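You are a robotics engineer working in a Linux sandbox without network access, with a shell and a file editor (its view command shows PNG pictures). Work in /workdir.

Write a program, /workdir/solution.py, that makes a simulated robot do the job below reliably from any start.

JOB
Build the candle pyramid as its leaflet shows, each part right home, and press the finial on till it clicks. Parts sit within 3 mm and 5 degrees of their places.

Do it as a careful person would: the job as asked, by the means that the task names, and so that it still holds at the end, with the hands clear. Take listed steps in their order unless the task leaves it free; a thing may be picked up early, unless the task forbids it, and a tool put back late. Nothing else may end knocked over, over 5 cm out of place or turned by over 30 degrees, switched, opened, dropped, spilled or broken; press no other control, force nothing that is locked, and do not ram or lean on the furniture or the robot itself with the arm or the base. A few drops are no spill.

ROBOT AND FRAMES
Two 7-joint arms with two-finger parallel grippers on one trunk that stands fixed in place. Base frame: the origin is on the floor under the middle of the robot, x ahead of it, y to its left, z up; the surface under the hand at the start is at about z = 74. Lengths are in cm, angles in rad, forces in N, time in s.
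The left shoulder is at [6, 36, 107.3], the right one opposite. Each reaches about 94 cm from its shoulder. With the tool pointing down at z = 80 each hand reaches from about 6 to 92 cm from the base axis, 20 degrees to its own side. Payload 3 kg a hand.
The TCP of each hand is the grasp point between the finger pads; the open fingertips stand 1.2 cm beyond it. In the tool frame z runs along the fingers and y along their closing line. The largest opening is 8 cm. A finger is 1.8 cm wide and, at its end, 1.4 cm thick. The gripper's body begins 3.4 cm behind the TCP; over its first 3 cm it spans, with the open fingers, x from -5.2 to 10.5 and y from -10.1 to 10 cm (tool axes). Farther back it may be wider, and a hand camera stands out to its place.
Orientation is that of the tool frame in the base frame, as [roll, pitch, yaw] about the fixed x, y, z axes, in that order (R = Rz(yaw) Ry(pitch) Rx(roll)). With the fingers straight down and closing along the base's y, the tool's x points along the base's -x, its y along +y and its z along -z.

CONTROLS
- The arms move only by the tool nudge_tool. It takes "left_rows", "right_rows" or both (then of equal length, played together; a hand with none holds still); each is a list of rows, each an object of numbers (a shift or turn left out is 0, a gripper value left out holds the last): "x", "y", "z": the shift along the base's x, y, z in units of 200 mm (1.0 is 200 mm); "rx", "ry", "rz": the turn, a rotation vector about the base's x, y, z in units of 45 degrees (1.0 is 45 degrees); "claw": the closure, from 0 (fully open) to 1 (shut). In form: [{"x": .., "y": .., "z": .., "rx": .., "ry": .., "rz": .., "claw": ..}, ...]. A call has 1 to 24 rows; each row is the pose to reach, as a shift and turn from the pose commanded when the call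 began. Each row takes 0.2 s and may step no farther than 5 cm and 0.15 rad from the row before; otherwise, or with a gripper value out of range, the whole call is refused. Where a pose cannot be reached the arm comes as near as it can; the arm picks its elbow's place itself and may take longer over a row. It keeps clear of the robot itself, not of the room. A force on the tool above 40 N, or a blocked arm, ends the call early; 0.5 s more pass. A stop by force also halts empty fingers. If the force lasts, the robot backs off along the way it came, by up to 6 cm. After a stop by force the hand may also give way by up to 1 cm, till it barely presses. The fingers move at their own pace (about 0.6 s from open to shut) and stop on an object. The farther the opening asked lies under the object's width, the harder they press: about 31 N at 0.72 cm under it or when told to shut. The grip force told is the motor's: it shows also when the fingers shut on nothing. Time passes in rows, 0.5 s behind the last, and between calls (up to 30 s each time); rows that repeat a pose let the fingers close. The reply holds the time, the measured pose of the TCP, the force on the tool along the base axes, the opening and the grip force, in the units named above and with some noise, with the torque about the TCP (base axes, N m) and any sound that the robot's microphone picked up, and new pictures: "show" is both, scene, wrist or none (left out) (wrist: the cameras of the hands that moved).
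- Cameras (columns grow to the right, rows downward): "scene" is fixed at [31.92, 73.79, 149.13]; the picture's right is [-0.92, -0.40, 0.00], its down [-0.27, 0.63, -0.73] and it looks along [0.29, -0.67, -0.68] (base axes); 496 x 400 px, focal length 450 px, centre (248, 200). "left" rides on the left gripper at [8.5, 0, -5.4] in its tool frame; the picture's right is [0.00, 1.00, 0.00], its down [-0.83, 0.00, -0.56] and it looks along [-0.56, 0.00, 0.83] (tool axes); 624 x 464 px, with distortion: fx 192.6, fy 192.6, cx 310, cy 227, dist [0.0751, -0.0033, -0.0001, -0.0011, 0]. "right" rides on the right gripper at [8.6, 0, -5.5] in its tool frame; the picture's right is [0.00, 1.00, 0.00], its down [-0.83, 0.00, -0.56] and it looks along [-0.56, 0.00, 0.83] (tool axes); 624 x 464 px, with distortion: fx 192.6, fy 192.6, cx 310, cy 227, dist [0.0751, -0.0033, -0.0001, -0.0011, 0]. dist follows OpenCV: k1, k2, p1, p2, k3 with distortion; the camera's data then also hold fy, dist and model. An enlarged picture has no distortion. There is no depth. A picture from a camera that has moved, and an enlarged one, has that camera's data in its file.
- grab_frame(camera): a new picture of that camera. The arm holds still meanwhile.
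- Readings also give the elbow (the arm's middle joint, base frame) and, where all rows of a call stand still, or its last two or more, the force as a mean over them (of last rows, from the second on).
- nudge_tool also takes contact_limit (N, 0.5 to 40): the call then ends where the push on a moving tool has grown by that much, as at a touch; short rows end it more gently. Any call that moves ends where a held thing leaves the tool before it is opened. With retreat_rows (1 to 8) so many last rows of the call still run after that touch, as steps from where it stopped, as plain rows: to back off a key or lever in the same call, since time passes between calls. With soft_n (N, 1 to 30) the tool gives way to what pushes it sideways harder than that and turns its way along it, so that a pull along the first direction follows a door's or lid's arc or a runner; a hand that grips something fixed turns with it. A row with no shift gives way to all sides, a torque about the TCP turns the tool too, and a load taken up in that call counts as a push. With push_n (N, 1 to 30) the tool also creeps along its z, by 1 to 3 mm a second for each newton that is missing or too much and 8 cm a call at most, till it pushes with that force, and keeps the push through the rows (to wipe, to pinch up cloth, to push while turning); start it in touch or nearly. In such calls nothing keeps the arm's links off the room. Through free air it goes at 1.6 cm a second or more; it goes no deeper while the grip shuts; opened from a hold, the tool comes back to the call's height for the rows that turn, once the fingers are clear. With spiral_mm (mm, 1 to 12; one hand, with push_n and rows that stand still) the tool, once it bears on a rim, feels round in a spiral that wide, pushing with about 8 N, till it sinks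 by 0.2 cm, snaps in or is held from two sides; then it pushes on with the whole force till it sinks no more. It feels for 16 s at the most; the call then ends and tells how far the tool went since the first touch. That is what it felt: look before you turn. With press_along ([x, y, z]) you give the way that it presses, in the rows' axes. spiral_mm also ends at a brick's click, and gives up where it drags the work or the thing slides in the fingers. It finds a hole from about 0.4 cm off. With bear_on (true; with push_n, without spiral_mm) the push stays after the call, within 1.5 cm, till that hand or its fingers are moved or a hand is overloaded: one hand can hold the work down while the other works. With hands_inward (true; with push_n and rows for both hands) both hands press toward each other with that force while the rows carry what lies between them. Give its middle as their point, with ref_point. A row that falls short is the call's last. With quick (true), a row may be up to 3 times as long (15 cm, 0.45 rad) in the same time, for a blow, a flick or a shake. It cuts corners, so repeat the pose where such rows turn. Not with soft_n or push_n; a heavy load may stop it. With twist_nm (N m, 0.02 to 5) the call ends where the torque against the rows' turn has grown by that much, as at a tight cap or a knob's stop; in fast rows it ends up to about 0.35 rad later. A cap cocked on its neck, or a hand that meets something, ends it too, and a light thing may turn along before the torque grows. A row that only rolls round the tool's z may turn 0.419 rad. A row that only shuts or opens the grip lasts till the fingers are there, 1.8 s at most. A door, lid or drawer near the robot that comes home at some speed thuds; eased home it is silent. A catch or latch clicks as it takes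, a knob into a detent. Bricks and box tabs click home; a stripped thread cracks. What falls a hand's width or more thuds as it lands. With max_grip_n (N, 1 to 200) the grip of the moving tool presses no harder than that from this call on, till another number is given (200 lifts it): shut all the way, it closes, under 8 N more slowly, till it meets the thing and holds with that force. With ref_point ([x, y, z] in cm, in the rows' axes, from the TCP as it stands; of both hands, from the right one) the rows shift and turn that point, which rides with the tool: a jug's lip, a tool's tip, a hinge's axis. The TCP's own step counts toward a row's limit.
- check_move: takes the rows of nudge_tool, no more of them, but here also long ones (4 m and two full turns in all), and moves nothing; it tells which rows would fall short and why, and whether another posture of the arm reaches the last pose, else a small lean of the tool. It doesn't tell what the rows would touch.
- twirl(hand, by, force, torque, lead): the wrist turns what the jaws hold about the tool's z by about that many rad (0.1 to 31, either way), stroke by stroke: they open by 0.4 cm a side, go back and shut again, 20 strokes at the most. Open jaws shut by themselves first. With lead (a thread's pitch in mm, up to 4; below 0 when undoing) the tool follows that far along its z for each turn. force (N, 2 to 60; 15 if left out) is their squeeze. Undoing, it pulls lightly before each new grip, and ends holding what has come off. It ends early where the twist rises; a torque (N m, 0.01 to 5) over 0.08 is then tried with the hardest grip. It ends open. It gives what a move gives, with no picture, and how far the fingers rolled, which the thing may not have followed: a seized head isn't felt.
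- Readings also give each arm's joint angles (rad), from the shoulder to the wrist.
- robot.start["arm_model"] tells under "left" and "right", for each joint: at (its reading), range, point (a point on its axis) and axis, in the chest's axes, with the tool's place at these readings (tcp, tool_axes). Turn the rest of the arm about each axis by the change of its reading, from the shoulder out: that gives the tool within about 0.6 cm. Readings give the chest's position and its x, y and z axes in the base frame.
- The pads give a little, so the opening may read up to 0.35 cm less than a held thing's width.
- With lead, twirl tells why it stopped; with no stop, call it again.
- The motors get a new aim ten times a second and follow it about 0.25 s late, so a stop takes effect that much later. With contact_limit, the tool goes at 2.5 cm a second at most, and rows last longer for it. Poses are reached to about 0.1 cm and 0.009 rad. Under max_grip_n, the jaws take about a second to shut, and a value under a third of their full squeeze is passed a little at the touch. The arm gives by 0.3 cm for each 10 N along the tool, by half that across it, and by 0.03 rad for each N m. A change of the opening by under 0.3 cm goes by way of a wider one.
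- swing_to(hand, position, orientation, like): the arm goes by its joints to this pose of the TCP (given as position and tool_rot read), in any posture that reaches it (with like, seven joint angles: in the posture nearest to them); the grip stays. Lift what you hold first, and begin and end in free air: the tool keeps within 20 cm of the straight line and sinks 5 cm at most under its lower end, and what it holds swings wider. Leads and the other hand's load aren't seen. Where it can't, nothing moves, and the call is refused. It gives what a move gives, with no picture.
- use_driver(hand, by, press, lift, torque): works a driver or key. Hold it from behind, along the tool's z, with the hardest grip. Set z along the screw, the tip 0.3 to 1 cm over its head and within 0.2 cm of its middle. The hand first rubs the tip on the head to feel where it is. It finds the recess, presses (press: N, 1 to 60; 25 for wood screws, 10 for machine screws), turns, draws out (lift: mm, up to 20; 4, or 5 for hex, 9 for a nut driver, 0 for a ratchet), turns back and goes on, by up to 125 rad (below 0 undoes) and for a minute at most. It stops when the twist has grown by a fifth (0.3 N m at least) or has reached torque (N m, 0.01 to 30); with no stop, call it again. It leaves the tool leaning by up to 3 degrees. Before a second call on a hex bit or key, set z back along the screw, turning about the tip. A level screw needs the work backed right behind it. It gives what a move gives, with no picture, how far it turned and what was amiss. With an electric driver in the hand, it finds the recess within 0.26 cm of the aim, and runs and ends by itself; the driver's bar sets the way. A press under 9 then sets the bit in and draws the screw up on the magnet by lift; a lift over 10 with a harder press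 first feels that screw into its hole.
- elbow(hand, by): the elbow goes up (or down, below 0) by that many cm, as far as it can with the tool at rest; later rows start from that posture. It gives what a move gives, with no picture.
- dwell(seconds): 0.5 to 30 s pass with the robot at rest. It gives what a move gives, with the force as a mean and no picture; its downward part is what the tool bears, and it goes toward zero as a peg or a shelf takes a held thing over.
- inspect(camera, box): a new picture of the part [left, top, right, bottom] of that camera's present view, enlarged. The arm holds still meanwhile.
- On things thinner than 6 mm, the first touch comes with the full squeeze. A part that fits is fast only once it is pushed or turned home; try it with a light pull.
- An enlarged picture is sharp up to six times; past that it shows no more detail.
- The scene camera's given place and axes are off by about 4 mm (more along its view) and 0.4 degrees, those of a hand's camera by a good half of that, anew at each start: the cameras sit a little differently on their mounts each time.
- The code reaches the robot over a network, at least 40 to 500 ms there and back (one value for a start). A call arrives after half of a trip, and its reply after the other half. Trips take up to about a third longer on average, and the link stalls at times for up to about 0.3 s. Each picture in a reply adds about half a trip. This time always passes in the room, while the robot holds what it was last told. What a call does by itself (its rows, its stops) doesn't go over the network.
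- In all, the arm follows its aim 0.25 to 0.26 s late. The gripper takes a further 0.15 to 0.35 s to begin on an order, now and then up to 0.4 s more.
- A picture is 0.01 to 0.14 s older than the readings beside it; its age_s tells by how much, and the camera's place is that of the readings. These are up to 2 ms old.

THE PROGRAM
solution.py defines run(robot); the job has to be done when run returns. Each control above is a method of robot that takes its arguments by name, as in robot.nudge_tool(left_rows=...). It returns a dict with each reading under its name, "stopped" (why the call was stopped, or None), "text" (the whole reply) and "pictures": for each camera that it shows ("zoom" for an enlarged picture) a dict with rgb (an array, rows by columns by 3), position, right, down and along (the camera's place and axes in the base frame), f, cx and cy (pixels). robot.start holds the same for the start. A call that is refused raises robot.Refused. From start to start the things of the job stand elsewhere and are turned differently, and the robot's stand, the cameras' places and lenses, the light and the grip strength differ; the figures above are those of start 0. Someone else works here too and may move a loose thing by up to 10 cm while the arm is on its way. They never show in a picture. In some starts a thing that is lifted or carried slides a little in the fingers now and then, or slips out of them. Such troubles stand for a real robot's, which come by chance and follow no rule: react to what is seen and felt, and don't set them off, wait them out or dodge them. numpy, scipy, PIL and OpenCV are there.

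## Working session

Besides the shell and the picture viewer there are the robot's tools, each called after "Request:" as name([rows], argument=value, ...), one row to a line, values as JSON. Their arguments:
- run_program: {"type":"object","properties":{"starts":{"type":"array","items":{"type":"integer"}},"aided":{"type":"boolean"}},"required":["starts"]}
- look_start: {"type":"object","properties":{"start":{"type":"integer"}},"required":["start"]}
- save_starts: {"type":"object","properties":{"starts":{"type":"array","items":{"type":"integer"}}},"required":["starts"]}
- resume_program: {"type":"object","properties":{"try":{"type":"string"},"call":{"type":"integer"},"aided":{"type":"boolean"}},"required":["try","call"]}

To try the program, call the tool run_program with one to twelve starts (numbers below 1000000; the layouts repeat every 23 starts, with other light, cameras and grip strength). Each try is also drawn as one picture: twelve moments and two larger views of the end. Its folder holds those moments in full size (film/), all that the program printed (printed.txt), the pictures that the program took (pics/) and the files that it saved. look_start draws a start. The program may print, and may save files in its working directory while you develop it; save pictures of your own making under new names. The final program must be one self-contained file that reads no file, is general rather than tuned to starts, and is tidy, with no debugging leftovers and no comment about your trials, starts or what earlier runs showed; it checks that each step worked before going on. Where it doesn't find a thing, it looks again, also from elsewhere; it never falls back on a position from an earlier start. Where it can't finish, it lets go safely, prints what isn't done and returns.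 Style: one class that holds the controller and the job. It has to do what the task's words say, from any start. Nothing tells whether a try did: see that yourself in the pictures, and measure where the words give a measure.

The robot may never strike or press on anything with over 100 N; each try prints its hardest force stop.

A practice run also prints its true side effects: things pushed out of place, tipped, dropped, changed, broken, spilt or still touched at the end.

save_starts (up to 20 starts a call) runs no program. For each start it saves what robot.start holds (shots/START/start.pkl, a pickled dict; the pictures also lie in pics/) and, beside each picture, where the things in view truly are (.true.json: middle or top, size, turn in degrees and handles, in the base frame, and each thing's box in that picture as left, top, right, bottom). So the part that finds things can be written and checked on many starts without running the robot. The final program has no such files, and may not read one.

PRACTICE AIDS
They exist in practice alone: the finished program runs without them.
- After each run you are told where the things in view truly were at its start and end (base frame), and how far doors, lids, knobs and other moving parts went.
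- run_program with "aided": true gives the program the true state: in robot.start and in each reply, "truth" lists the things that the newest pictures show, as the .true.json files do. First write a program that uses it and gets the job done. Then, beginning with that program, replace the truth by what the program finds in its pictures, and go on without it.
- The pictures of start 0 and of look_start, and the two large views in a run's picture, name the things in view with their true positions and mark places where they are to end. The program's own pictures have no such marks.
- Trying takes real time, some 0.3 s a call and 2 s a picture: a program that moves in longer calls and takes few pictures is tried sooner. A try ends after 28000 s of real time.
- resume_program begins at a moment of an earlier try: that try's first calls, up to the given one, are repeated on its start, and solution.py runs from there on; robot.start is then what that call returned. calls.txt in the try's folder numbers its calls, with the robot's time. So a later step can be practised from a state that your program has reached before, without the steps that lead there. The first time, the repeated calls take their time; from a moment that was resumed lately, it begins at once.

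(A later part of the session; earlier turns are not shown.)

View /tmp/a.png

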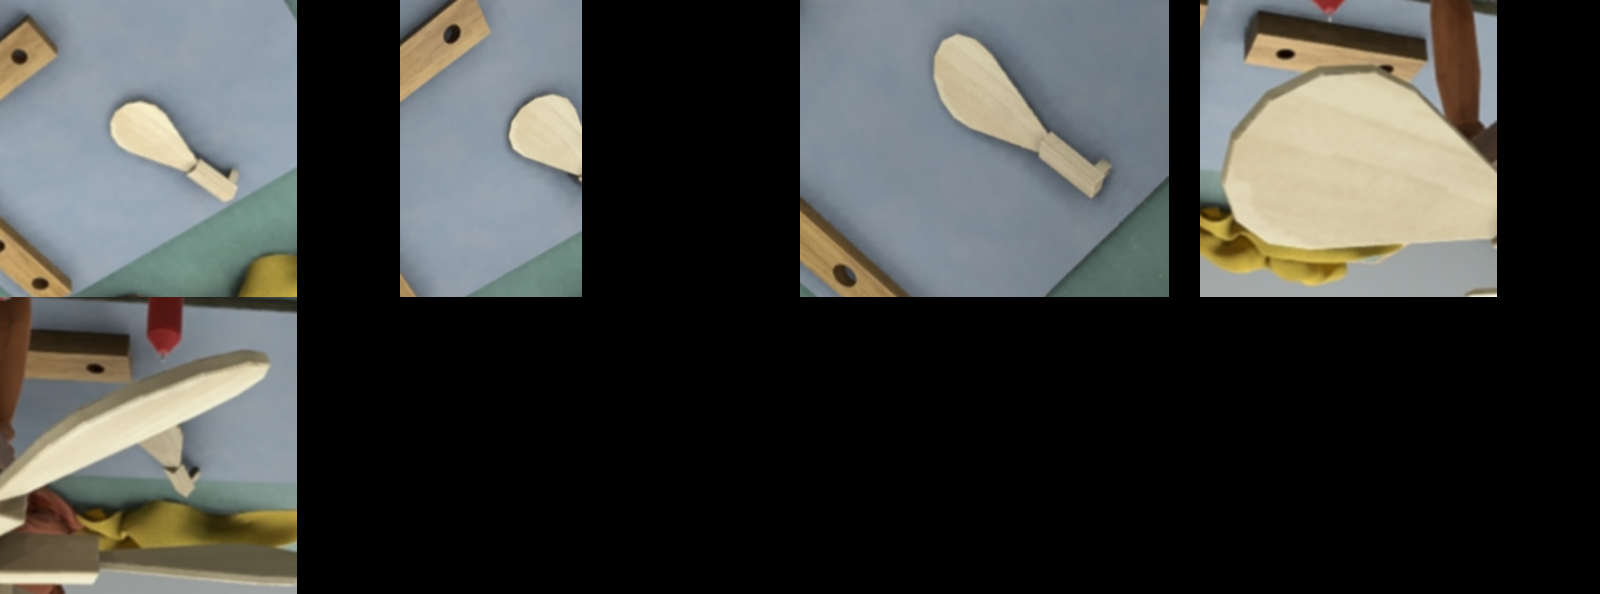

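```bash
cd /workdir && wc -l src/*.py && cat src/86_job.py
```

```text
    12 src/00_head.py
   249 src/10_geometry.py
   120 src/20_parts.py
    31 src/25_maps.py
   155 src/30_edges.py
   326 src/40_search.py
   143 src/50_arms.py
   261 src/60_plans.py
   260 src/80_builder.py
   199 src/82_survey.py
   180 src/84_moves.py
   297 src/86_job.py
  2233 total

    # ------------------------------------------------------------ handling the parts
    def look_at(self, arm, thing, margin=1.0):
        return self.snap(arm, moved(thing.place, thing.kind.shape.middle), thing.kind.shape.radius + margin)

    def look_both(self, thing, margin=1.0):
        return [self.look_at(arm, thing, margin) for arm in self.arms]

    def close_on(self, move):
        """Comes down on the part and closes the jaws, level if it stands fast; tells whether it lay as planned."""
        arm, thing, kind, fast = move.arm, move.thing, move.thing.kind, self.stands_fast(move.thing)

        def aim():
            tool = shifted(thing.place @ move.aspect @ move.grip.tool, turn=move.skew * UP)
            return shifted(tool, turn=fast * np.cross(tool[:3, 1], tool[:3, 1] * (1, 1, 0)))

        planned, opening = aim(), opening_for(kind, move.skew)
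        self.travel(arm, raised(planned, 7), opening)
        for height, pace in (3, 0.5), (0, 0.3):
            self.must_refit(thing, [self.look_at(arm, thing)])
            if length((aim() - planned)[:3, 3]) > 0.45 or turn_between(aim(), planned) > 0.3:
                return False
            self.feel(arm, raised(aim(), arm.tool[2, 3] - aim()[2, 3]))
            if self.feel(arm, raised(aim(), height), pace) > 0.6:
                arm.failures.append(planned)
                raise RuntimeError(f'something is in the way of the {kind.name}')
        self.stay(arm, 2, move.grip.width - SQUEEZE)
        if not -0.35 < arm.opening - move.grip.width < 0.55:
            arm.failures.append(planned)
            self.stay(arm, 2, opening)
            raise RuntimeError(f'the fingers did not get a good hold of the {kind.name}')
        return True

    def lifts_rack(self, thing, view, height):
        """Whether the view shows the part's rack raised by that height."""
        mark_known([view], [], [(thing.kind.shape, thing.place)])
        scores = [likeness(tray.kind.key, np.array([tray.place, raised(tray.place, height)]), [view], 0.4, 400)
                  for tray in self.all_of(thing.kind.tray)]
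        return any(lifted > resting + 0.25 for resting, lifted in scores)

    def fetch(self, move):
        """Picks the part up, unless it proves to lie elsewhere than planned, and measures how it is held; one
        that binds in its rack is put back."""
        arm, thing, kind = move.arm, move.thing, move.thing.kind
        if not self.close_on(move):
            return
        start, fast = arm.tool, self.stands_fast(thing)
        miss = moved(inverse(thing.place @ move.aspect @ move.grip.tool), start[:3, 3]) * (1, 0, 1)
        hold = (move.aspect @ move.grip.tool if kind.key else move.grip.tool) @ pose(miss)
        arm.load, arm.grip = thing, Record(tool=hold, width=move.grip.width, cost=0)
        thing.seat, thing.aside, self.turns = None, move.aside, 0
        self.move(arm, raised(start, 3.5), 0.7)
        view = self.look_at(arm, thing)
        if fast and self.lifts_rack(thing, view, 3.5):
            arm.failures.append(start)
            self.feel(arm, start)
            self.let_go(arm, thing.place)
            raise RuntimeError(f'the {kind.name} binds in its rack')
        self.must_refit(thing, [view])

    def shove(self, move):
        """Leads the turntable or a tray through the move's places without lifting it."""
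        arm, thing = move.arm, move.thing
        if self.close_on(move):
            motions = move.places @ inverse(move.places[0])
            self.drawn |= thing.kind is VANE_TRAY
            self.turns += 1
            if not self.follow(arm, motions @ arm.tool):
                raise RuntimeError(f'the {thing.kind.name} could not be led all the way')
            for other in [part for part in self.loose(*STEPS) if lies_on(part, thing)] + [thing]:
                self.relocate(other, motions[-1] @ other.place)
            self.stay(arm, 2, thing.kind.opening)
            self.feel(arm, raised(arm.tool, 6))
            self.must_refit(thing, [self.look_at(arm, thing)])

    def clings(self, arm, thing):
        """Whether the part has gone along with one of the opened fingers."""
        gap = arm.tool[:3, 1] * (arm.opening - arm.grip.width) / 2
        places = np.array([shifted(thing.place, side * gap) for side in (0, 1, -1)])
        scores = likeness(thing.kind.shape, places, [self.look_at(arm, thing)], 0.15, 200)
        return scores[1:].max() > 1.15 * scores[0]

    def let_go(self, arm, place):
        """Leaves the part at the place and rises; if it clings to a finger, it is first gripped and let go anew."""
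        thing, arm.load = arm.load, None
        thing.place = place
        self.stay(arm, 2, thing.kind.opening)
        for _ in range(3):
            if not self.clings(arm, thing):
                break
            self.stay(arm, 2, arm.grip.width - SQUEEZE)
            self.stay(arm, 2, thing.kind.opening)
        self.feel(arm, raised(arm.tool, 5))

    def bring(self, arm, place, pace=0.5, play=0.02):
        """Moves the held part towards the place till it touches; turns it only if it is off by more than the play."""
        if turn_between(place, arm.load.place) < play:
            place = shifted(arm.load.place, (place - arm.load.place)[:3, 3])
        return self.feel(arm, place @ arm.grip.tool, pace)

    def lay_down(self, move):
        arm, thing = move.arm, move.thing
        self.travel(arm, raised(move.goal @ arm.grip.tool, 3))
        self.must_refit(thing, [self.look_at(arm, thing)])
        if turn_between(move.goal, thing.place) > 0.25:
            return
        if self.bring(arm, raised(move.goal, 1.5)) > 0.5:
            raise RuntimeError(f'something is in the way of the {thing.kind.name}')
        self.bring(arm, raised(move.goal, -1), 0.2)
        self.let_go(arm, move.rest if thing.kind is VANE else righted(thing.kind, thing.place))
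        self.must_refit(thing, [self.look_at(arm, thing, 2)])

    def watch(self, arm, goal):
        """Brings the other hand's camera to where it sees the held part go into its seat."""
        kind, tool = arm.load.kind, goal @ arm.grip.tool
        tools = np.array([arm.tool, raised(tool, kind.depth + 5), tool])
        hover = raised(goal, kind.depth + 0.5)
        sights = np.vstack([moved(place, polar(1.3, np.arange(6) * np.pi / 3, 0.3)) for place in (goal, hover)])
        bodies = self.bodies(arm.load) + hand_bodies(hover @ arm.grip.tool, arm.opening)
        self.take_post(self.other(arm), hover[:3, 3], [(tool @ arm.lens.mount)[:3, 3]],
                       all_balls(arm, tools, solve_arm(arm, tools)[0]), sights, bodies)

    def height_over(self, arm, goal):
        return moved(inverse(goal), arm.load.place[:3, 3])[2]

    def seat_views(self, kind, goal):
        """Pictures from both hands of a seat and of a part over it, wide enough to show how its carrier has spun."""
        carrier = self.carrier(kind)
        if carrier.kind is TURNTABLE and kind is not HUB:
            return self.snap_both(moved(carrier.place, 3 * UP), 7)
        return self.snap_both(moved(goal, (kind.depth + 0.5) * UP), min(kind.shape.radius, 5) + 1)

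    def measure_over_seat(self, arm, goal):
        """Measures the held part and the carrier of its seat, each by itself and then against each other."""
        thing, carrier = arm.load, self.carrier(arm.load.kind)
        views = self.seat_views(thing.kind, goal)
        self.must_refit(carrier, views, goal)
        self.must_refit(thing, views)
        bodies = [Record(shape=carrier.kind.shape, place=carrier.place, about=goal,
                         spreads=FLAT if carrier.kind is BASE else SEATED),
                  Record(shape=thing.kind.shape, place=thing.place, about=arm.tool, spreads=HELD)]
        register(*views[::-arm.side], bodies, self.bodies(carrier, thing))
        self.relocate(carrier, bodies[0].place)
        self.relocate(thing, bodies[1].place)

    def insert(self, arm, seat):
        """Lowers the held part into its seat: as measured, then beside that, and at last feeling round for it;
        tells whether the seat has stayed under the part."""
        thing, kind = arm.load, arm.load.kind
        carrier, entered = self.carrier(kind), min(kind.depth - 0.45, 0.8)

        def goal(height=0.0, beside=(0, 0)):
            return seated_pose(kind, carrier.place @ seat, thing.place) @ pose((*beside, height))

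        for beside, spiral in PROBES:
            if self.bring(arm, goal(kind.depth + 0.6)) > 1:
                break
            self.measure_over_seat(arm, goal())
            if length((goal(kind.depth + 0.6) - thing.place)[:3, 3]) > 1.2:
                self.feel(arm, raised(arm.tool, 3))
                return False
            self.bring(arm, goal(kind.depth + 0.35, beside))
            self.bring(arm, goal(-0.3, beside), 0.14, np.inf)
            if spiral and self.height_over(arm, goal()) > entered:
                down = -goal()[:3, 2]
                self.stay(arm, 4, push_n=8, spiral_mm=spiral, press_along=down.tolist())
                self.feel(arm, shifted(arm.tool, (self.height_over(arm, goal()) + 0.3) * down), 0.14)
            if self.height_over(arm, goal()) < entered or kind is FINIAL and self.clicked:
                return True
            self.feel(arm, raised(arm.tool, kind.depth + 0.4 - self.height_over(arm, goal())))
        arm.failures.append(goal() @ arm.grip.tool)
        raise RuntimeError(f'the {kind.name} would not go in')

    def press(self, arm, goal):
        """Presses the part home, harder and harder: the finial till it clicks, another till it is down."""
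        finial = arm.load.kind is FINIAL
        for force in (8, 14, 22) if finial else (8,):
            if not (self.clicked if finial else self.height_over(arm, goal) < 0.2):
                self.move(arm, shifted(arm.tool, -(0.4 + force / 15) * goal[:3, 2]), 0.14, contact_limit=force)

    def seat(self, move):
        """Carries the held part to its seat, sets it in, and looks whether it sits right home."""
        arm, thing, kind = move.arm, move.thing, move.thing.kind
        carrier = self.carrier(kind)
        seat = inverse(carrier.place) @ move.goal
        self.travel(arm, raised(move.goal @ arm.grip.tool, kind.depth + 3.5))
        self.watch(arm, move.goal)
        self.must_refit(thing, self.look_both(thing))
        self.must_refit(carrier, self.look_both(carrier, 1 if carrier.kind is not HUB else 6))
        goal = seated_pose(kind, carrier.place @ seat, thing.place)
        if length((goal - move.goal)[:3, 3]) > 1 or turn_between(goal, thing.place) > 0.25:
            return
        self.bring(arm, raised(goal, thing.place[2, 3] - goal[2, 3]))
        self.clicked &= kind is not FINIAL
        if not self.insert(arm, seat):
            return
        self.press(arm, carrier.place @ seat)
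        self.let_go(arm, thing.place)
        views = self.snap_both(moved(goal, kind.shape.middle), max(kind.shape.radius + 2, 8 * bool(carrier.kind.key)))
        thing.seat = move.seat
        self.must_refit(carrier, views, goal)
        self.relocate(thing, seated_pose(kind, carrier.place @ seat, thing.place))
        if kind.key:
            self.find_spin(thing, views)
        thing.seat = None
        self.must_refit(thing, views)
        self.note_seat(thing)
        if thing.seat is None:
            self.review([carrier, thing], views + self.side_views(goal[2, 3] - self.ground + 1, 9))

    # ------------------------------------------------------------ the job
    def due(self):
        """The kinds of part that aren't all home, in the leaflet's order."""
        return [kind for kind in STEPS if self.free_seats(kind)]

    def choose(self):
        """The next move; where there is none, the map of the unknown things, which errs high, is pared down."""
        due = self.due()
        for _ in range(4):
            move = self.next_move([kind for kind in due if kind.number == due[0].number])
            if move.cost < np.inf:
                return move
            self.clutter = np.maximum(cv2.erode(self.clutter, disc(0.5)) - 1, np.float32(self.ground))
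        raise RuntimeError(f'no grip brings the {due[0].name} home')

    def advance(self):
        move = self.choose()
        if hasattr(move, 'places'):
            self.shove(move)
        elif not move.arm.load:
            self.fetch(move)
        elif move.seat is None:
            self.lay_down(move)
        else:
            self.seat(move)

    def set_down(self, arm):
        """Lowers what the hand holds onto an open spot near by, by feel alone, and lets go."""
        thing, shape = arm.load, arm.load.kind.shape
        ways = MAP_SPOTS - moved(thing.place, shape.middle)[:2]
        space = np.minimum(open_space(self.heights(), self.table, self.centre()), shape.radius + 2)
        scores = space - 0.1 * length(ways) - 0.05 * length(MAP_SPOTS - arm.points[1, :2])
        self.attempt(self.travel, arm, shifted(arm.tool, (*ways.reshape(-1, 2)[scores.argmax()], 0)))
        self.feel(arm, raised(arm.tool, self.ground - arm.tool[2, 3]))
        self.let_go(arm, thing.place)
        self.forget(thing)

    def free_hand(self, arm):
        """Lifts the hand off what it may touch, and lays down what it holds."""
        if arm.tool[2, 3] < self.ground + 24:
            self.feel(arm, within_reach(arm, raised(arm.tool, 4)[None])[0])
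        if arm.load:
            move = self.move_aside(arm.load)
            if move.cost < np.inf:
                self.attempt(self.lay_down, move)
        if arm.load:
            self.set_down(arm)

    def attempt(self, action, *arguments):
        """Carries out the action; tells whether that went without a setback."""
        try:
            action(*arguments)
        except Exception as trouble:
            print(f'Setback: {trouble}')
            return False
        return True

    def work(self):
        """Looks the table over, from elsewhere too if parts are missing, and goes through the steps that are left."""
        self.survey()
        if self.surveys == 1 and any(self.missing(kind) for kind in STEPS):
            self.survey()
        while self.due() and self.moves < MOST_MOVES:
            self.moves += 1
            self.advance()
            if not self.due():
                self.review([thing for thing in self.in_order() if thing.seat is not None], self.side_views(9, 12))

    def build(self):
        """Does the job; after a setback it frees its hands and carries on from what it then finds."""
        for _ in range(MOST_SETBACKS):
            if self.attempt(self.work):
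                break
            for arm in self.arms:
                self.attempt(self.free_hand, arm)
        self.finish()

    def finish(self):
        """Lays down what is still held, takes the hands clear and says what is left undone."""
        for action, arm in itertools.product((self.free_hand, self.park), self.arms):
            self.attempt(action, arm)
        undone = ', '.join(kind.name for kind in self.due())
        print(f'Not done: {undone}.' if undone else 'The pyramid is built.')


def run(robot):
    Builder(robot).build()
```

```bash
cd /workdir && cat src/82_survey.py src/40_search.py
```

```text
    # ------------------------------------------------------------ surveying the table
    def floor(self, without=None):
        """The height map of the low things on which others may rest."""
        things = self.all_of(BASE, CANDLE_TRAY, VANE_TRAY, TURNTABLE)
        bodies = [(thing.kind.shape, thing.place) for thing in things if thing is not without]
        return cv2.erode(height_map(bodies, self.ground, self.ground + 3.3), disc(0.3))

    def free_fit(self, kind, start, views, others):
        """A fit of a thing that is neither held nor seated; all but the parts stand flat on the table."""
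        spreads = LOOSE if kind.carrier else FLAT
        if spreads is FLAT:
            start = pose((*start[:2, 3], self.ground), heading(start) * UP)
        return judged_fit(kind.shape, start, views, others, spreads, reach=0.4 + 0.03 * kind.shape.radius)

    def adopt(self, kind, starts, views):
        """Takes the starts that fit the views well as things of that kind, as many as are missing."""
        fits = [self.free_fit(kind, start, views, self.bodies()) for start in starts]
        for fit in sorted(fits, key=lambda f: -f.score):
            if fit.score > FOUND and self.missing(kind) and not coincides(kind.shape, fit.place, self.bodies()):
                self.things.append(Record(kind=kind, place=fit.place, seat=None, aside=False))

    def missing(self, kind):
        return kind.count - len(self.all_of(kind))

    def search(self, kind, views, area):
        """Looks for the missing things of a kind: in their rack and on their seats first, then all over the area."""
        self.adopt(kind, self.slot_places(kind) + self.seat_places(kind), views)
        if self.missing(kind):
            mark_known(views, self.bodies())
            count = self.missing(kind)
            if kind.material == FELT:
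                starts = tray_guesses(kind, views, self.ground, self.table)
            else:
                starts = guesses(kind, views, self.floor(), area, 9 + 3 * count)[:2 + 2 * count]
            self.adopt(kind, starts, views)

    def take_stock(self, views):
        """Finds the things that are missing in the views, and maps whatever else lies on the table."""
        for kind in VANE_TRAY, CANDLE_TRAY, LEAFLET, TURNTABLE:
            if self.missing(kind):
                self.search(kind, views, self.table)
        mark_known(views, self.bodies())
        unknown = np.uint8(clutter_map(views, self.ground, self.table) > self.ground + 0.3)
        heaps = cv2.morphologyEx(unknown, cv2.MORPH_OPEN, disc(4.5))
        area = cv2.dilate(np.uint8(self.table), np.ones((41, 41))) > heaps
        for kind in CANDLE, PILLAR, BAR, VANE, HUB, TREE, TOADSTOOL, ACORN, FINIAL:
            if self.missing(kind):
                self.search(kind, views, area)
        mark_known(views, self.bodies())
        self.clutter = clutter_map(views, self.ground, self.table)

    def first_look(self, views):
        """Finds the table and the base, and calibrates the cameras on the base: from afar, then from near."""
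        for arm in self.arms:
            arm.tone = table_tone([view for view in views if view.arm is arm])
        self.things, self.table = [], table_cells(views, self.ground)
        self.search(BASE, views, self.table)
        if self.missing(BASE):
            raise RuntimeError('the base is not in sight')
        base = self.things[0]
        base.place = calibrate(self.arms, views, base.place)
        self.take_stock(views)
        views += self.side_views(3, 11)
        base.place = calibrate(self.arms, views, base.place)
        self.ground, self.calibrated = base.place[2, 3], True
        for arm in self.arms:
            self.stay(arm, 1)

    def find_base(self, views):
        """Finds the base again, wherever it now stands with all that sits on it."""
        base = self.all_of(BASE)[0]
        if not self.refit(base, views):
            mark_known(views, [])
            fits = [self.free_fit(BASE, start, views, [])
                    for start in guesses(BASE, views, height_map([], self.ground), self.table, 12)[:4]]
            fit = max(fits, key=lambda f: f.score, default=None)
            if not fit or fit.score < FOUND / 2:
                raise RuntimeError('the base is not in sight')
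            self.relocate(base, nearest_alike(BASE, fit.place, base.place))

    def review(self, things, views):
        """Measures the things anew, forgets those that are gone and notes which parts sit home."""
        for thing in things:
            if not self.refit(thing, views):
                self.forget(thing)
            elif thing.kind.carrier:
                self.note_seat(thing, 1 if thing.seat is None else 2)

    def survey(self):
        """Looks the table over and brings all that is known up to date; where a part lies close to an unknown
        thing, it also takes that thing's heights."""
        views = self.overview()
        if not self.calibrated:
            self.first_look(views)
        self.find_base(views)
        if self.riders(self.all_of(BASE)[0]):
            views += self.side_views(9, 12)
        self.review([thing for thing in self.in_order()[1:] if not self.holder(thing)], views)
        self.take_stock(views)
        for thing in self.in_order():
            if thing.kind.carrier and thing.seat is None and not self.holder(thing):
                self.note_seat(thing)
        near, sounded = cv2.dilate(self.clutter, np.ones((81, 81))), []
        for point in [moved(thing.place, thing.kind.shape.middle) for thing in self.loose(*STEPS)]:
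            if height_at(near, point) > self.ground + 4 and all(length(point - other) > 9 for other in sounded):
                sounded.append(point)
                views.append(self.sound(point))
        if sounded:
            mark_known(views, self.bodies())
            self.clutter = clutter_map(views, self.ground, self.table)

    # ------------------------------------------------------------ keeping track
    def in_order(self):
        return [thing for kind in (BASE, CANDLE_TRAY, VANE_TRAY, LEAFLET, *STEPS) for thing in self.all_of(kind)]

    def forget(self, thing):
        self.things = [t for t in self.things if t is not thing]
        for rider in self.riders(thing):
            rider.seat = None

    def relocate(self, thing, place):
        """Notes a new pose of a thing and of all that sits on it."""
        for rider in self.riders(thing):
            self.relocate(rider, place @ inverse(thing.place) @ rider.place)
        thing.place = place
        arm = self.holder(thing)
        if arm:
            arm.grip = Record(tool=inverse(place) @ arm.tool, width=arm.grip.width, cost=0)

    def find_spin(self, thing, views):
        """Finds how far the turntable or the hub has spun, by its pegs or sockets and the parts on them, from
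        the views that show them all; of turns that look alike, it takes the least."""
        key = moved(thing.place, thing.kind.key.edges[:, 0])
        views = [view for view in views if in_picture(view, pixels_of(view, key)[0]).all()]
        riders = [rider for rider in self.riders(thing) if length(rider.kind.seats[0][:2, 3]) > 0]
        angles = np.linspace(-0.5, 0.5, 181) * (2 * np.pi if riders and thing.kind is TURNTABLE else thing.kind.period)
        turns = np.array([thing.place @ spin(angle) @ inverse(thing.place) for angle in angles])
        mark_known(views, [], [(arm.load.kind.shape, arm.load.place) for arm in self.arms if arm.load])
        scores = likeness(thing.kind.key, turns @ thing.place, views, 0.12) + 0.01
        scores += sum(likeness(rider.kind.shape, turns @ rider.place, views, 0.3) for rider in riders)
        best = np.argmax(scores * (1 + 0.2 * np.exp(-np.square(angles / 0.15))))
        for body in thing, *riders:
            body.place = turns[best] @ body.place

    def second_guesses(self, thing, views, lost):
        """Other likely poses of a thing: between the pads, near its last pose or, if lost, lying close by."""
        kind, arm = thing.kind, self.holder(thing)
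        mark_known(views, self.bodies(thing))
        if arm:
            places = places_in_jaws(arm)
            return places[distinct(kind, places, likeness(kind.shape, places, views, 0.25, 70), 3)]
        starts = polished(kind, np.array([thing.place] * 5), views, 1.2)[:2]
        if lost and kind.carrier:
            near = length(MAP_SPOTS - moved(thing.place, kind.mark)[:2]) < 6
            starts = guesses(kind, views, self.floor(thing), near, 8)[:2] + starts
        return [start for start in starts if not coincides(kind.shape, start, self.bodies(thing))]

    def refit(self, thing, views, about=None):
        """Measures a thing anew near its last pose; tells whether it is there, as a seated one is while hidden."""
        def fitted(start):
            if arm:
                return judged_fit(kind.shape, start, views, others, HELD, arm.tool)
            if thing.seat is not None:
                return judged_fit(kind.shape, start, views, others, SEATED, thing.place if about is None else about)
            return self.free_fit(kind, start, views, others)

        kind, arm = thing.kind, self.holder(thing)
        if thing.seat is not None and kind.key:
            self.find_spin(thing, views)
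        others = self.bodies(thing)
        fit = fitted(places_in_jaws(arm)[0] if arm else thing.place)
        if fit.score < (SURE if kind.carrier else FOUND) and thing.seat is None:
            for start in self.second_guesses(thing, views, fit.score < FOUND):
                second = fitted(start)
                fit = second if second.score > fit.score + 0.05 else fit
        if fit.score > (FOUND if thing.seat is None and not arm else FOUND / 2):
            self.relocate(thing, nearest_alike(kind, fit.place, thing.place))
            return True
        return thing.seat is not None and fit.shown < HIDDEN

    def must_refit(self, thing, views, about=None):
        if not self.refit(thing, views, about):
            raise RuntimeError(f'the {thing.kind.name} is not where it was expected')

    def note_seat(self, thing, leniency=1.0):
        """Notes whether a part sits right home, and on which seat."""
        kind, thing.seat = thing.kind, None
        if kind is FINIAL and not self.clicked:
            return
        for seat, place in zip(self.free_seats(kind), self.seat_places(kind)):
            homes = place @ kind.aspects[kind.aspect_costs <= ALIKE]
            home = homes[turn_between(homes, thing.place).argmin()]
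            turn = angle_between(home[:3, 2], thing.place[:3, 2]) if is_round(kind) else turn_between(home, thing.place)
            off = moved(thing.place - home, kind.shape.middle * is_round(kind))
            if length(off / (0.4, 0.4, 0.25)) < leniency and turn < 0.11 * leniency:
                thing.seat = seat
                if kind is not VANE:
                    self.relocate(thing, seated_pose(kind, home, thing.place))
# ---------------------------------------------------------------- finding a thing in pictures
# Each material's log tones against those of the table top: three means, then three spreads.
TONES = np.array([[.31, -.11, .25, .05, .07, .35], [.44, -.31, -.05, .05, .06, .35], [.47, -.07, -.50, .08, .06, .35],
                  [.69, -.33, -.35, .08, .07, .35], [1.1, .00, -.85, .20, .08, .35], [-.32, -.30, -.45, .10, .08, .35],
                  [.50, -.85, -.25, .09, .22, .50], [.26, .03, .05, .04, .04, .35], [.17, .15, .00, .04, .04, .30],
                  [.00, .00, -.05, .04, .04, .30], [.22, .06, .40, .04, .04, .25]])
TONE_LOW, TONE_CELL, TONE_BINS = np.array([-.6, -1.4, -2.2]), np.array([.032, .032, .22]), (64, 58, 16)
HEADINGS = 8


def affinity_table():
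    """For each material and colour code, how well the colour suits it compared with the best material."""
    tones = TONE_LOW + TONE_CELL * (np.indices(TONE_BINS).reshape(3, -1).T + 0.5)
    density = np.array([(1 + np.square((tones - t[:3]) / t[3:]).sum(1) / 5) ** -4 for t in TONES])
    return np.sqrt(density / np.maximum(density.max(0), 0.03)).astype(np.float32)


AFFINITY = affinity_table()


def log_tones(rgb):
    """Red and blue against green, and green itself, as logarithms."""
    red, green, blue = np.moveaxis(np.log(np.asarray(rgb, np.float32) + 6), -1, 0)
    return np.stack([red - green, blue - green, green], -1)


def table_tone(views):
    """The tone of the green table top, as the commonest greenish one."""
    tones = np.concatenate([log_tones(v.image[::4, ::4]).reshape(-1, 3) for v in views])
    tone = np.median(tones[np.argsort(tones[:, 0])[:len(tones) // 6]], 0)
    for _ in range(3):
        tone = np.median(tones[length(tones[:, :2] - tone[:2]) < 0.08], 0)
    return tone


def colour_codes(view):
    if view.codes is None:
        cells = ((log_tones(view.image) - view.arm.tone - TONE_LOW) / TONE_CELL).astype(np.int32)
        view.codes = np.ravel_multi_index(tuple(np.moveaxis(cells, -1, 0)), TONE_BINS, 'clip').astype(np.uint16)
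    return view.codes


def ridge_maps(view):
    """For each heading of an edge's normal, the distance to the nearest such edge in quarter pixels."""
    if view.ridges is None:
        tones = np.log(np.float32(view.image) + 25)
        gx, gy = (cv2.Sobel(tones, cv2.CV_32F, dx, 1 - dx) / 8 for dx in (1, 0))
        xx, xy, yy = (gx * gx).sum(-1), (gx * gy).sum(-1), (gy * gy).sum(-1)
        angle, slope = 0.5 * np.arctan2(2 * xy, xx - yy), 4000 * np.sqrt(xx + yy)
        ridges = cv2.Canny(np.int16(slope * np.cos(angle)), np.int16(slope * np.sin(angle)), 90, 170, L2gradient=True)
        masks = [(ridges == 0) | (np.abs(wrapped(angle - k * np.pi / HEADINGS, np.pi)) > 0.34) for k in range(HEADINGS)]
        view.ridges = np.uint8([np.minimum(4 * cv2.distanceTransform(np.uint8(m), cv2.DIST_L2, 3), 255) for m in masks])
    return view.ridges


def painted(view, bodies):
    """An image in which each pixel has a bit set for each material of the bodies that lies in its line of sight."""
    layers = {}
    for shape, place in bodies:
        for solid in shape.solids:
            pixels, depth = pixels_of(view, moved(place, solid.corners))
            if np.sum(depth > 1) > 2:
                hull = cv2.convexHull(np.int32(np.clip(pixels[depth > 1], -3000, 3000)))
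                layer = layers.setdefault(solid.material, np.zeros(view.image.shape[:2], np.uint8))
                cv2.fillConvexPoly(layer, hull, 1)
    return sum((np.uint16(cv2.dilate(layer, np.ones((3, 3)))) << material for material, layer in layers.items()),
               np.zeros(view.image.shape[:2], np.uint16))


def mark_known(views, bodies, covers=()):
    """Notes in the views which pixels the known bodies claim, and which are clear of the hands and the covers."""
    for view in views:
        view.claimed = painted(view, [*bodies, *view.hands])
        view.clear = (view.claimed >> STEEL == 0) & (painted(view, covers) == 0)
        view.clear[[0, -1]] = view.clear[:, [0, -1]] = False


def few(count, most):
    return np.random.default_rng(0).permutation(count)[:most]


def read_pixels(view, local):
    """Row, column and whether it is seen, for points in the camera's axes."""
    pixels = view.f * local[..., :2] / np.maximum(local[..., 2:], 0.5) + view.centre + 0.5
    column, row = (np.clip(pixels[..., k], 0, view.image.shape[1 - k] - 1).astype(np.int32) for k in (0, 1))
    return row, column, view.clear[row, column]


def colour_evidence(view, material, row, column):
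    """A colour that a known thing accounts for counts for less."""
    return AFFINITY[material, colour_codes(view)[row, column]] * (1 - 0.5 * (view.claimed[row, column] >> material & 1))


def likeness(shape, poses, views, blur=None, samples=40):
    """How well the views show the shape at each pose: by its colours and, given a blur (cm), its edges too."""
    index = few(len(shape.faces), samples)
    faces, materials = shape.faces[index].astype(np.float32), shape.materials[index]
    index = few(len(shape.edges), 700)
    edges, crease = shape.edges[index].astype(np.float32), shape.crease[index]
    sums = np.zeros((4, len(poses)))
    for view in views:
        local = (inverse(view.place) @ poses).astype(np.float32)
        middle = local[:, :3, :3] @ shape.middle + local[:, :3, 3]
        near = np.flatnonzero(in_picture(view, view.f * middle[:, :2] / np.maximum(middle[:, 2:], 0.5) + view.centre,
                                         -0.5 * view.f * shape.radius / np.maximum(middle[:, 2:], 5)))
        turns, shifts = local[near, :3, :3].transpose(0, 2, 1), local[near, :3, 3]
        eyes = -np.einsum('nij,nj->ni', turns, shifts)

        def facing(samples, k):
            return eyes @ samples[:, k].T - (samples[:, 0] * samples[:, k]).sum(1)

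        row, column, seen = read_pixels(view, faces[:, 0] @ turns + shifts[:, None])
        weight = seen * np.maximum(facing(faces, 1), 0) / length(eyes)[:, None]
        sums[:2, near] += (weight * colour_evidence(view, materials, row, column)).sum(1), weight.sum(1)
        if blur:
            a, b = facing(edges, 2) > 0, facing(edges, 3) > 0
            n, k = np.nonzero(np.where(a & b, crease != 0, (a ^ b) & (crease >= 0)))
            points, along = (edges[k, :2] @ turns[n]).transpose(1, 0, 2)
            points = points + shifts[n]
            along = along[:, :2] * points[:, 2:] - points[:, :2] * along[:, 2:]
            way = np.rint(np.arctan2(along[:, 0], -along[:, 1]) * HEADINGS / np.pi).astype(int) % HEADINGS
            row, column, seen = read_pixels(view, points)
            miss = ridge_maps(view)[way, row, column] * points[:, 2] / (4 * view.f * blur)
            weight = seen * np.where(a & b, 0.4, 1.0)[n, k]
            sums[2:, near] += np.bincount(n, weight / (1 + miss ** 2), len(near)), np.bincount(n, weight, len(near))
    colour = sums[0] / (sums[1] + samples / 25)
    return colour * (sums[2] / (sums[3] + 8) if blur else 1)


def settled(shape, poses, floor):
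    """The poses, each raised or lowered till the shape rests on the floor map."""
    points = np.vstack([shape.hull[few(len(shape.hull), 90)], shape.edges[few(len(shape.edges), 40), 0]])
    points = points @ poses[:, :3, :3].transpose(0, 2, 1) + poses[:, None, :3, 3]
    poses = poses.copy()
    poses[:, 2, 3] += (height_at(floor, points) - points[..., 2]).max(1)
    return poses


def jiggled(shape, poses, spread, spin_spread, count, random):
    """For each pose, itself and count - 1 others near it."""
    turns = random.normal(size=(len(poses), count, 3)) * spread / shape.radius
    turns[..., :2] *= random.random((len(poses), count, 1)) < 0.5
    own = random.normal(size=(len(poses), count, 1)) * spin_spread * UP
    shifts = random.normal(size=turns.shape) * spread * 0.7
    turns[:, 0] = own[:, 0] = shifts[:, 0] = 0
    result = np.repeat(poses, count, 0)
    middles = result[:, :3, :3] @ shape.middle + result[:, :3, 3] + shifts.reshape(-1, 3)
    outer, inner = (Rotation.from_rotvec(t.reshape(-1, 3)).as_matrix() for t in (turns, own))
    result[:, :3, :3] = outer @ result[:, :3, :3] @ inner
    result[:, :3, 3] = middles - result[:, :3, :3] @ shape.middle
    return result


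def distinct(kind, poses, scores, count):
    """Indices of the best poses that differ in place or, for up to three at a place, in attitude."""
    marks, chosen = poses[:, :3, :3] @ kind.mark + poses[:, :3, 3], []
    axes = poses[:, :3, 2] if kind.period < 3 else poses[:, :3, :3].reshape(-1, 9) / 1.4
    for i in np.argsort(-scores):
        close = [j for j in chosen if length(marks[i] - marks[j]) < 0.6 * kind.shape.radius]
        if len(close) < 3 and all(length(axes[i] - axes[j]) > 0.45 for j in close):
            chosen.append(i)
        if len(chosen) == count:
            break
    return chosen


def polished(kind, poses, views, spread, floor=None):
    """The poses after a random search near each, on the floor map if there is one; the best first."""
    random = np.random.default_rng(0)
    for spread in np.geomspace(spread, 0.12, 9):
        poses = jiggled(kind.shape, poses, spread, 0.6 * spread * kind.period * (kind.period < 3.2), 28, random)
        poses = poses if floor is None else settled(kind.shape, poses, floor)
        scores = likeness(kind.shape, poses, views, max(spread, 0.18), 70).reshape(-1, 28)
        poses = poses[28 * np.arange(len(scores)) + scores.argmax(1)]
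    return [poses[i] for i in distinct(kind, poses, scores.max(1), len(poses))]


def guesses(kind, views, floor, area, count):
    """Likely poses of a kind of thing that rests on the floor map within the area's cells, best first."""
    shape, stride = kind.shape, max(2, int(kind.shape.radius / 2.5))
    spots = MAP_ORIGIN + MAP_CELL * stride * np.argwhere(area[::stride, ::stride])
    seeds, scores = [], []
    for rest in kind.rests:
        period = kind.period if abs(rest[2, 2]) > 0.99 and kind.period < 4 else 2 * np.pi
        attitudes = np.array([spin(2 * np.pi * k / 20) @ rest for k in range(max(1, round(20 * period / 2 / np.pi)))])
        attitudes[:, :3, 3] = -attitudes[:, :3, :3] @ kind.mark
        marks = np.c_[spots, height_at(floor, spots) - moved(attitudes[0], shape.hull)[:, 2].min()]
        sums = np.zeros((2, len(marks)))
        for view in views:
            row, column, seen = read_pixels(view, moved(inverse(view.place), marks))
            sums += seen * colour_evidence(view, kind.material, row, column), seen
        likely = sums[0] / (sums[1] + 0.2)
        marks = marks[np.argsort(-likely)[:min(900, np.sum(likely > 0.3))]]
        poses = np.tile(attitudes, (len(marks), 1, 1, 1))
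        poses[..., :3, 3] += marks[:, None]
        score = likeness(shape, poses.reshape(-1, 4, 4), views).reshape(poses.shape[:2])
        best = np.arange(len(marks))[:, None], np.argsort(-score, 1)[:, :2]
        seeds += list(poses[best].reshape(-1, 4, 4))
        scores += list(score[best].ravel())
    if not seeds:
        return []
    poses = np.array(seeds)[np.argsort(scores)[-1500:]]
    spread = 0.25 + 0.07 * shape.radius
    poses = poses[distinct(kind, poses, likeness(shape, poses, views, spread), count)]
    return polished(kind, poses, views, 1.3 * spread, floor)[:count]


def colour_match(shape, place, views, others):
    """The share of the shape's visible faces that has the right colour, and how much of them is visible."""
    index = few(len(shape.faces), 4000)
    points = moved(place, shape.faces[index, 0])
    index = index[np.any([in_picture(view, pixels_of(view, points)[0]) for view in views], 0)][:240]
    points, normals = moved(place, shape.faces[index, 0]), shape.faces[index, 1] @ place[:3, :3].T
    sums = np.array([0, 2.0])
    for view in views:
        eye = view.place[:3, 3]
        row, column, _ = read_pixels(view, moved(inverse(view.place), points))
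        weight = np.maximum((unit(eye - points) * normals).sum(1), 0) * in_picture(view, pixels_of(view, points)[0])
        weight[weight > 0] *= ~hidden(points[weight > 0], eye, [(shape, place), *others, *view.hands])
        sums += weight @ AFFINITY[shape.materials[index], colour_codes(view)[row, column]], weight.sum()
    return sums[0] / sums[1], sums[1] / 60


def judged_fit(shape, start, views, others, spreads, about=None, reach=0.5):
    """A fit in the views that show the shape best, with a score from its edges and its colours."""
    def worth(view):
        pixels, depth = pixels_of(view, points)
        shown = in_picture(view, pixels) & ~hidden(points, view.place[:3, 3], [*others, *view.hands])
        return np.mean(shown * view.f / depth)

    points = moved(start, shape.faces[few(len(shape.faces), 16), 0])
    views = sorted(views, key=worth)[-5:] if len(views) > 5 else views
    fit = fit_shape(shape, start, views, others, reach, spreads, about)
    colour, fit.shown = colour_match(shape, fit.place, views, others)
    fit.score = fit.quality * colour
    return fit


def coincides(shape, place, bodies):
    """Whether much of the shape lies within another like it, or within a small thing."""
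    points = moved(place, shape.faces[few(len(shape.faces), 60), 0])
    return any(np.mean(shape_distance(other, moved(inverse(where), points)) < 0.35) > 0.4
               for other, where in bodies if other is shape or other.radius < 10)


def shares(views, points, *materials):
    """For each material, the share of the views that show it at the points."""
    sums = np.zeros((len(materials) + 1, *points.shape[:-1]), np.float32)
    for view in views:
        row, column, seen = read_pixels(view, moved(np.float32(inverse(view.place)), points))
        codes = colour_codes(view)[row, column]
        sums += [seen * (AFFINITY[material, codes] > 0.7) for material in materials] + [seen]
    return sums[:-1] / np.maximum(sums[-1], 1)


def map_points(height):
    return np.dstack([MAP_SPOTS, np.full(MAP_SHAPE, height, np.float32)])


def patches(mask, radius, least):
    """The cells, as (column, row), of each patch of a mask that is that wide and has that many cells."""
    opened = cv2.morphologyEx(np.uint8(mask), cv2.MORPH_OPEN, disc(radius))
    _, labels, stats, _ = cv2.connectedComponentsWithStats(opened)
    return [cv2.findNonZero(np.uint8(labels == k)) for k in 1 + np.flatnonzero(stats[1:, cv2.CC_STAT_AREA] >= least)]


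def table_cells(views, ground):
    """The cells within the outline of the green table top."""
    green = patches(shares(views, map_points(ground), TABLE)[0] > 0.45, 0.75, 500)
    if not green:
        raise RuntimeError('the table is not in sight')
    return cv2.fillConvexPoly(np.zeros(MAP_SHAPE, np.uint8), cv2.convexHull(np.vstack(green)), 1) > 0


def tray_guesses(kind, views, ground, table):
    """Poses of a tray on the patches of felt, the best first."""
    poses = []
    for cells in patches(table & (shares(views, map_points(ground + TRAY_TOP), FELT)[0] > 0.3), 0.5, 3000):
        corners = MAP_ORIGIN + MAP_CELL * cv2.boxPoints(cv2.minAreaRect(cells))[:, ::-1]
        for k in range(4):
            x, y = corners[k - 1] - corners[k], corners[k - 3] - corners[k]
            for along, across in (x, y), (y, x):
                middle = corners[k] + 16 * unit(along) + 12.5 * unit(across)
                poses += [pose((*middle, ground), (0, 0, np.arctan2(*way[::-1]))) for way in (along, -along)]
    if not poses:
        return []
    scores = likeness(kind.key, np.array(poses), views, samples=200) * likeness(kind.shape, np.array(poses), views, 0.5)
    return [poses[k] for k in np.argsort(-scores)[:3]]


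def surface_heights(view, second, ground):
    """For each pixel of a view, the height at which a second view shows the same texture; infinite if at none."""
    def texture(image):
        tones = np.log(np.float32(image).sum(-1) + 30)
        tones -= cv2.blur(tones, (15, 15))
        return tones / np.sqrt(cv2.blur(tones * tones, (15, 15)) + 1e-4)

    pixels = np.dstack(np.indices(view.clear.shape)[::-1])[::2, ::2]
    rays = np.dstack([(pixels - view.centre) / view.f, np.ones(pixels.shape[:2])]) @ view.place[:3, :3].T
    own, other = texture(view.image)[::2, ::2], texture(second.image) * second.clear
    eye, levels = view.place[:3, 3], ground + np.arange(-1, 16, 0.3)
    matches = np.array([
        cv2.blur(own * sampled(other, pixels_of(second, eye + rays * (level - eye[2]) / rays[..., 2:])[0]), (9, 9))
        for level in levels])
    heights = np.float32(np.where(matches.max(0) > 0.6, levels[matches.argmax(0)], np.inf))
    return cv2.resize(cv2.medianBlur(heights, 5), view.clear.shape[::-1], interpolation=cv2.INTER_NEAREST)


def clutter_map(views, ground, table):
    """The heights of the things on the table that nothing known accounts for, carved by the sight of bare table
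    and of lower surfaces."""
    cells = np.argwhere(cv2.erode(np.uint8(table), disc(2))[::2, ::2]) * 2
    heights = np.full(MAP_SHAPE, ground, np.float32)
    for height in ground + np.arange(0.6, 12):
        points = np.c_[MAP_SPOTS[tuple(cells.T)], np.full(len(cells), height)]
        bare, strange = np.zeros((2, len(cells)), int)
        for view in views:
            row, column, seen = read_pixels(view, moved(inverse(view.place), points))
            plain = AFFINITY[[[TABLE], [FELT]], colour_codes(view)[row, column]].max(0) > 0.5
            bare += seen & (plain | (view.surface is not None and view.surface[row, column] < height - 0.6))
            strange += seen * ~plain * np.where(view.claimed[row, column] & ~np.uint16(1 << FELT), -1, 2)
        cells = cells[(bare == 0) & (strange > 0)]
        heights[tuple(cells.T)] = height + 0.7
    return cv2.morphologyEx(cv2.dilate(heights, np.ones((2, 2))), cv2.MORPH_OPEN, np.ones((5, 5)))
```

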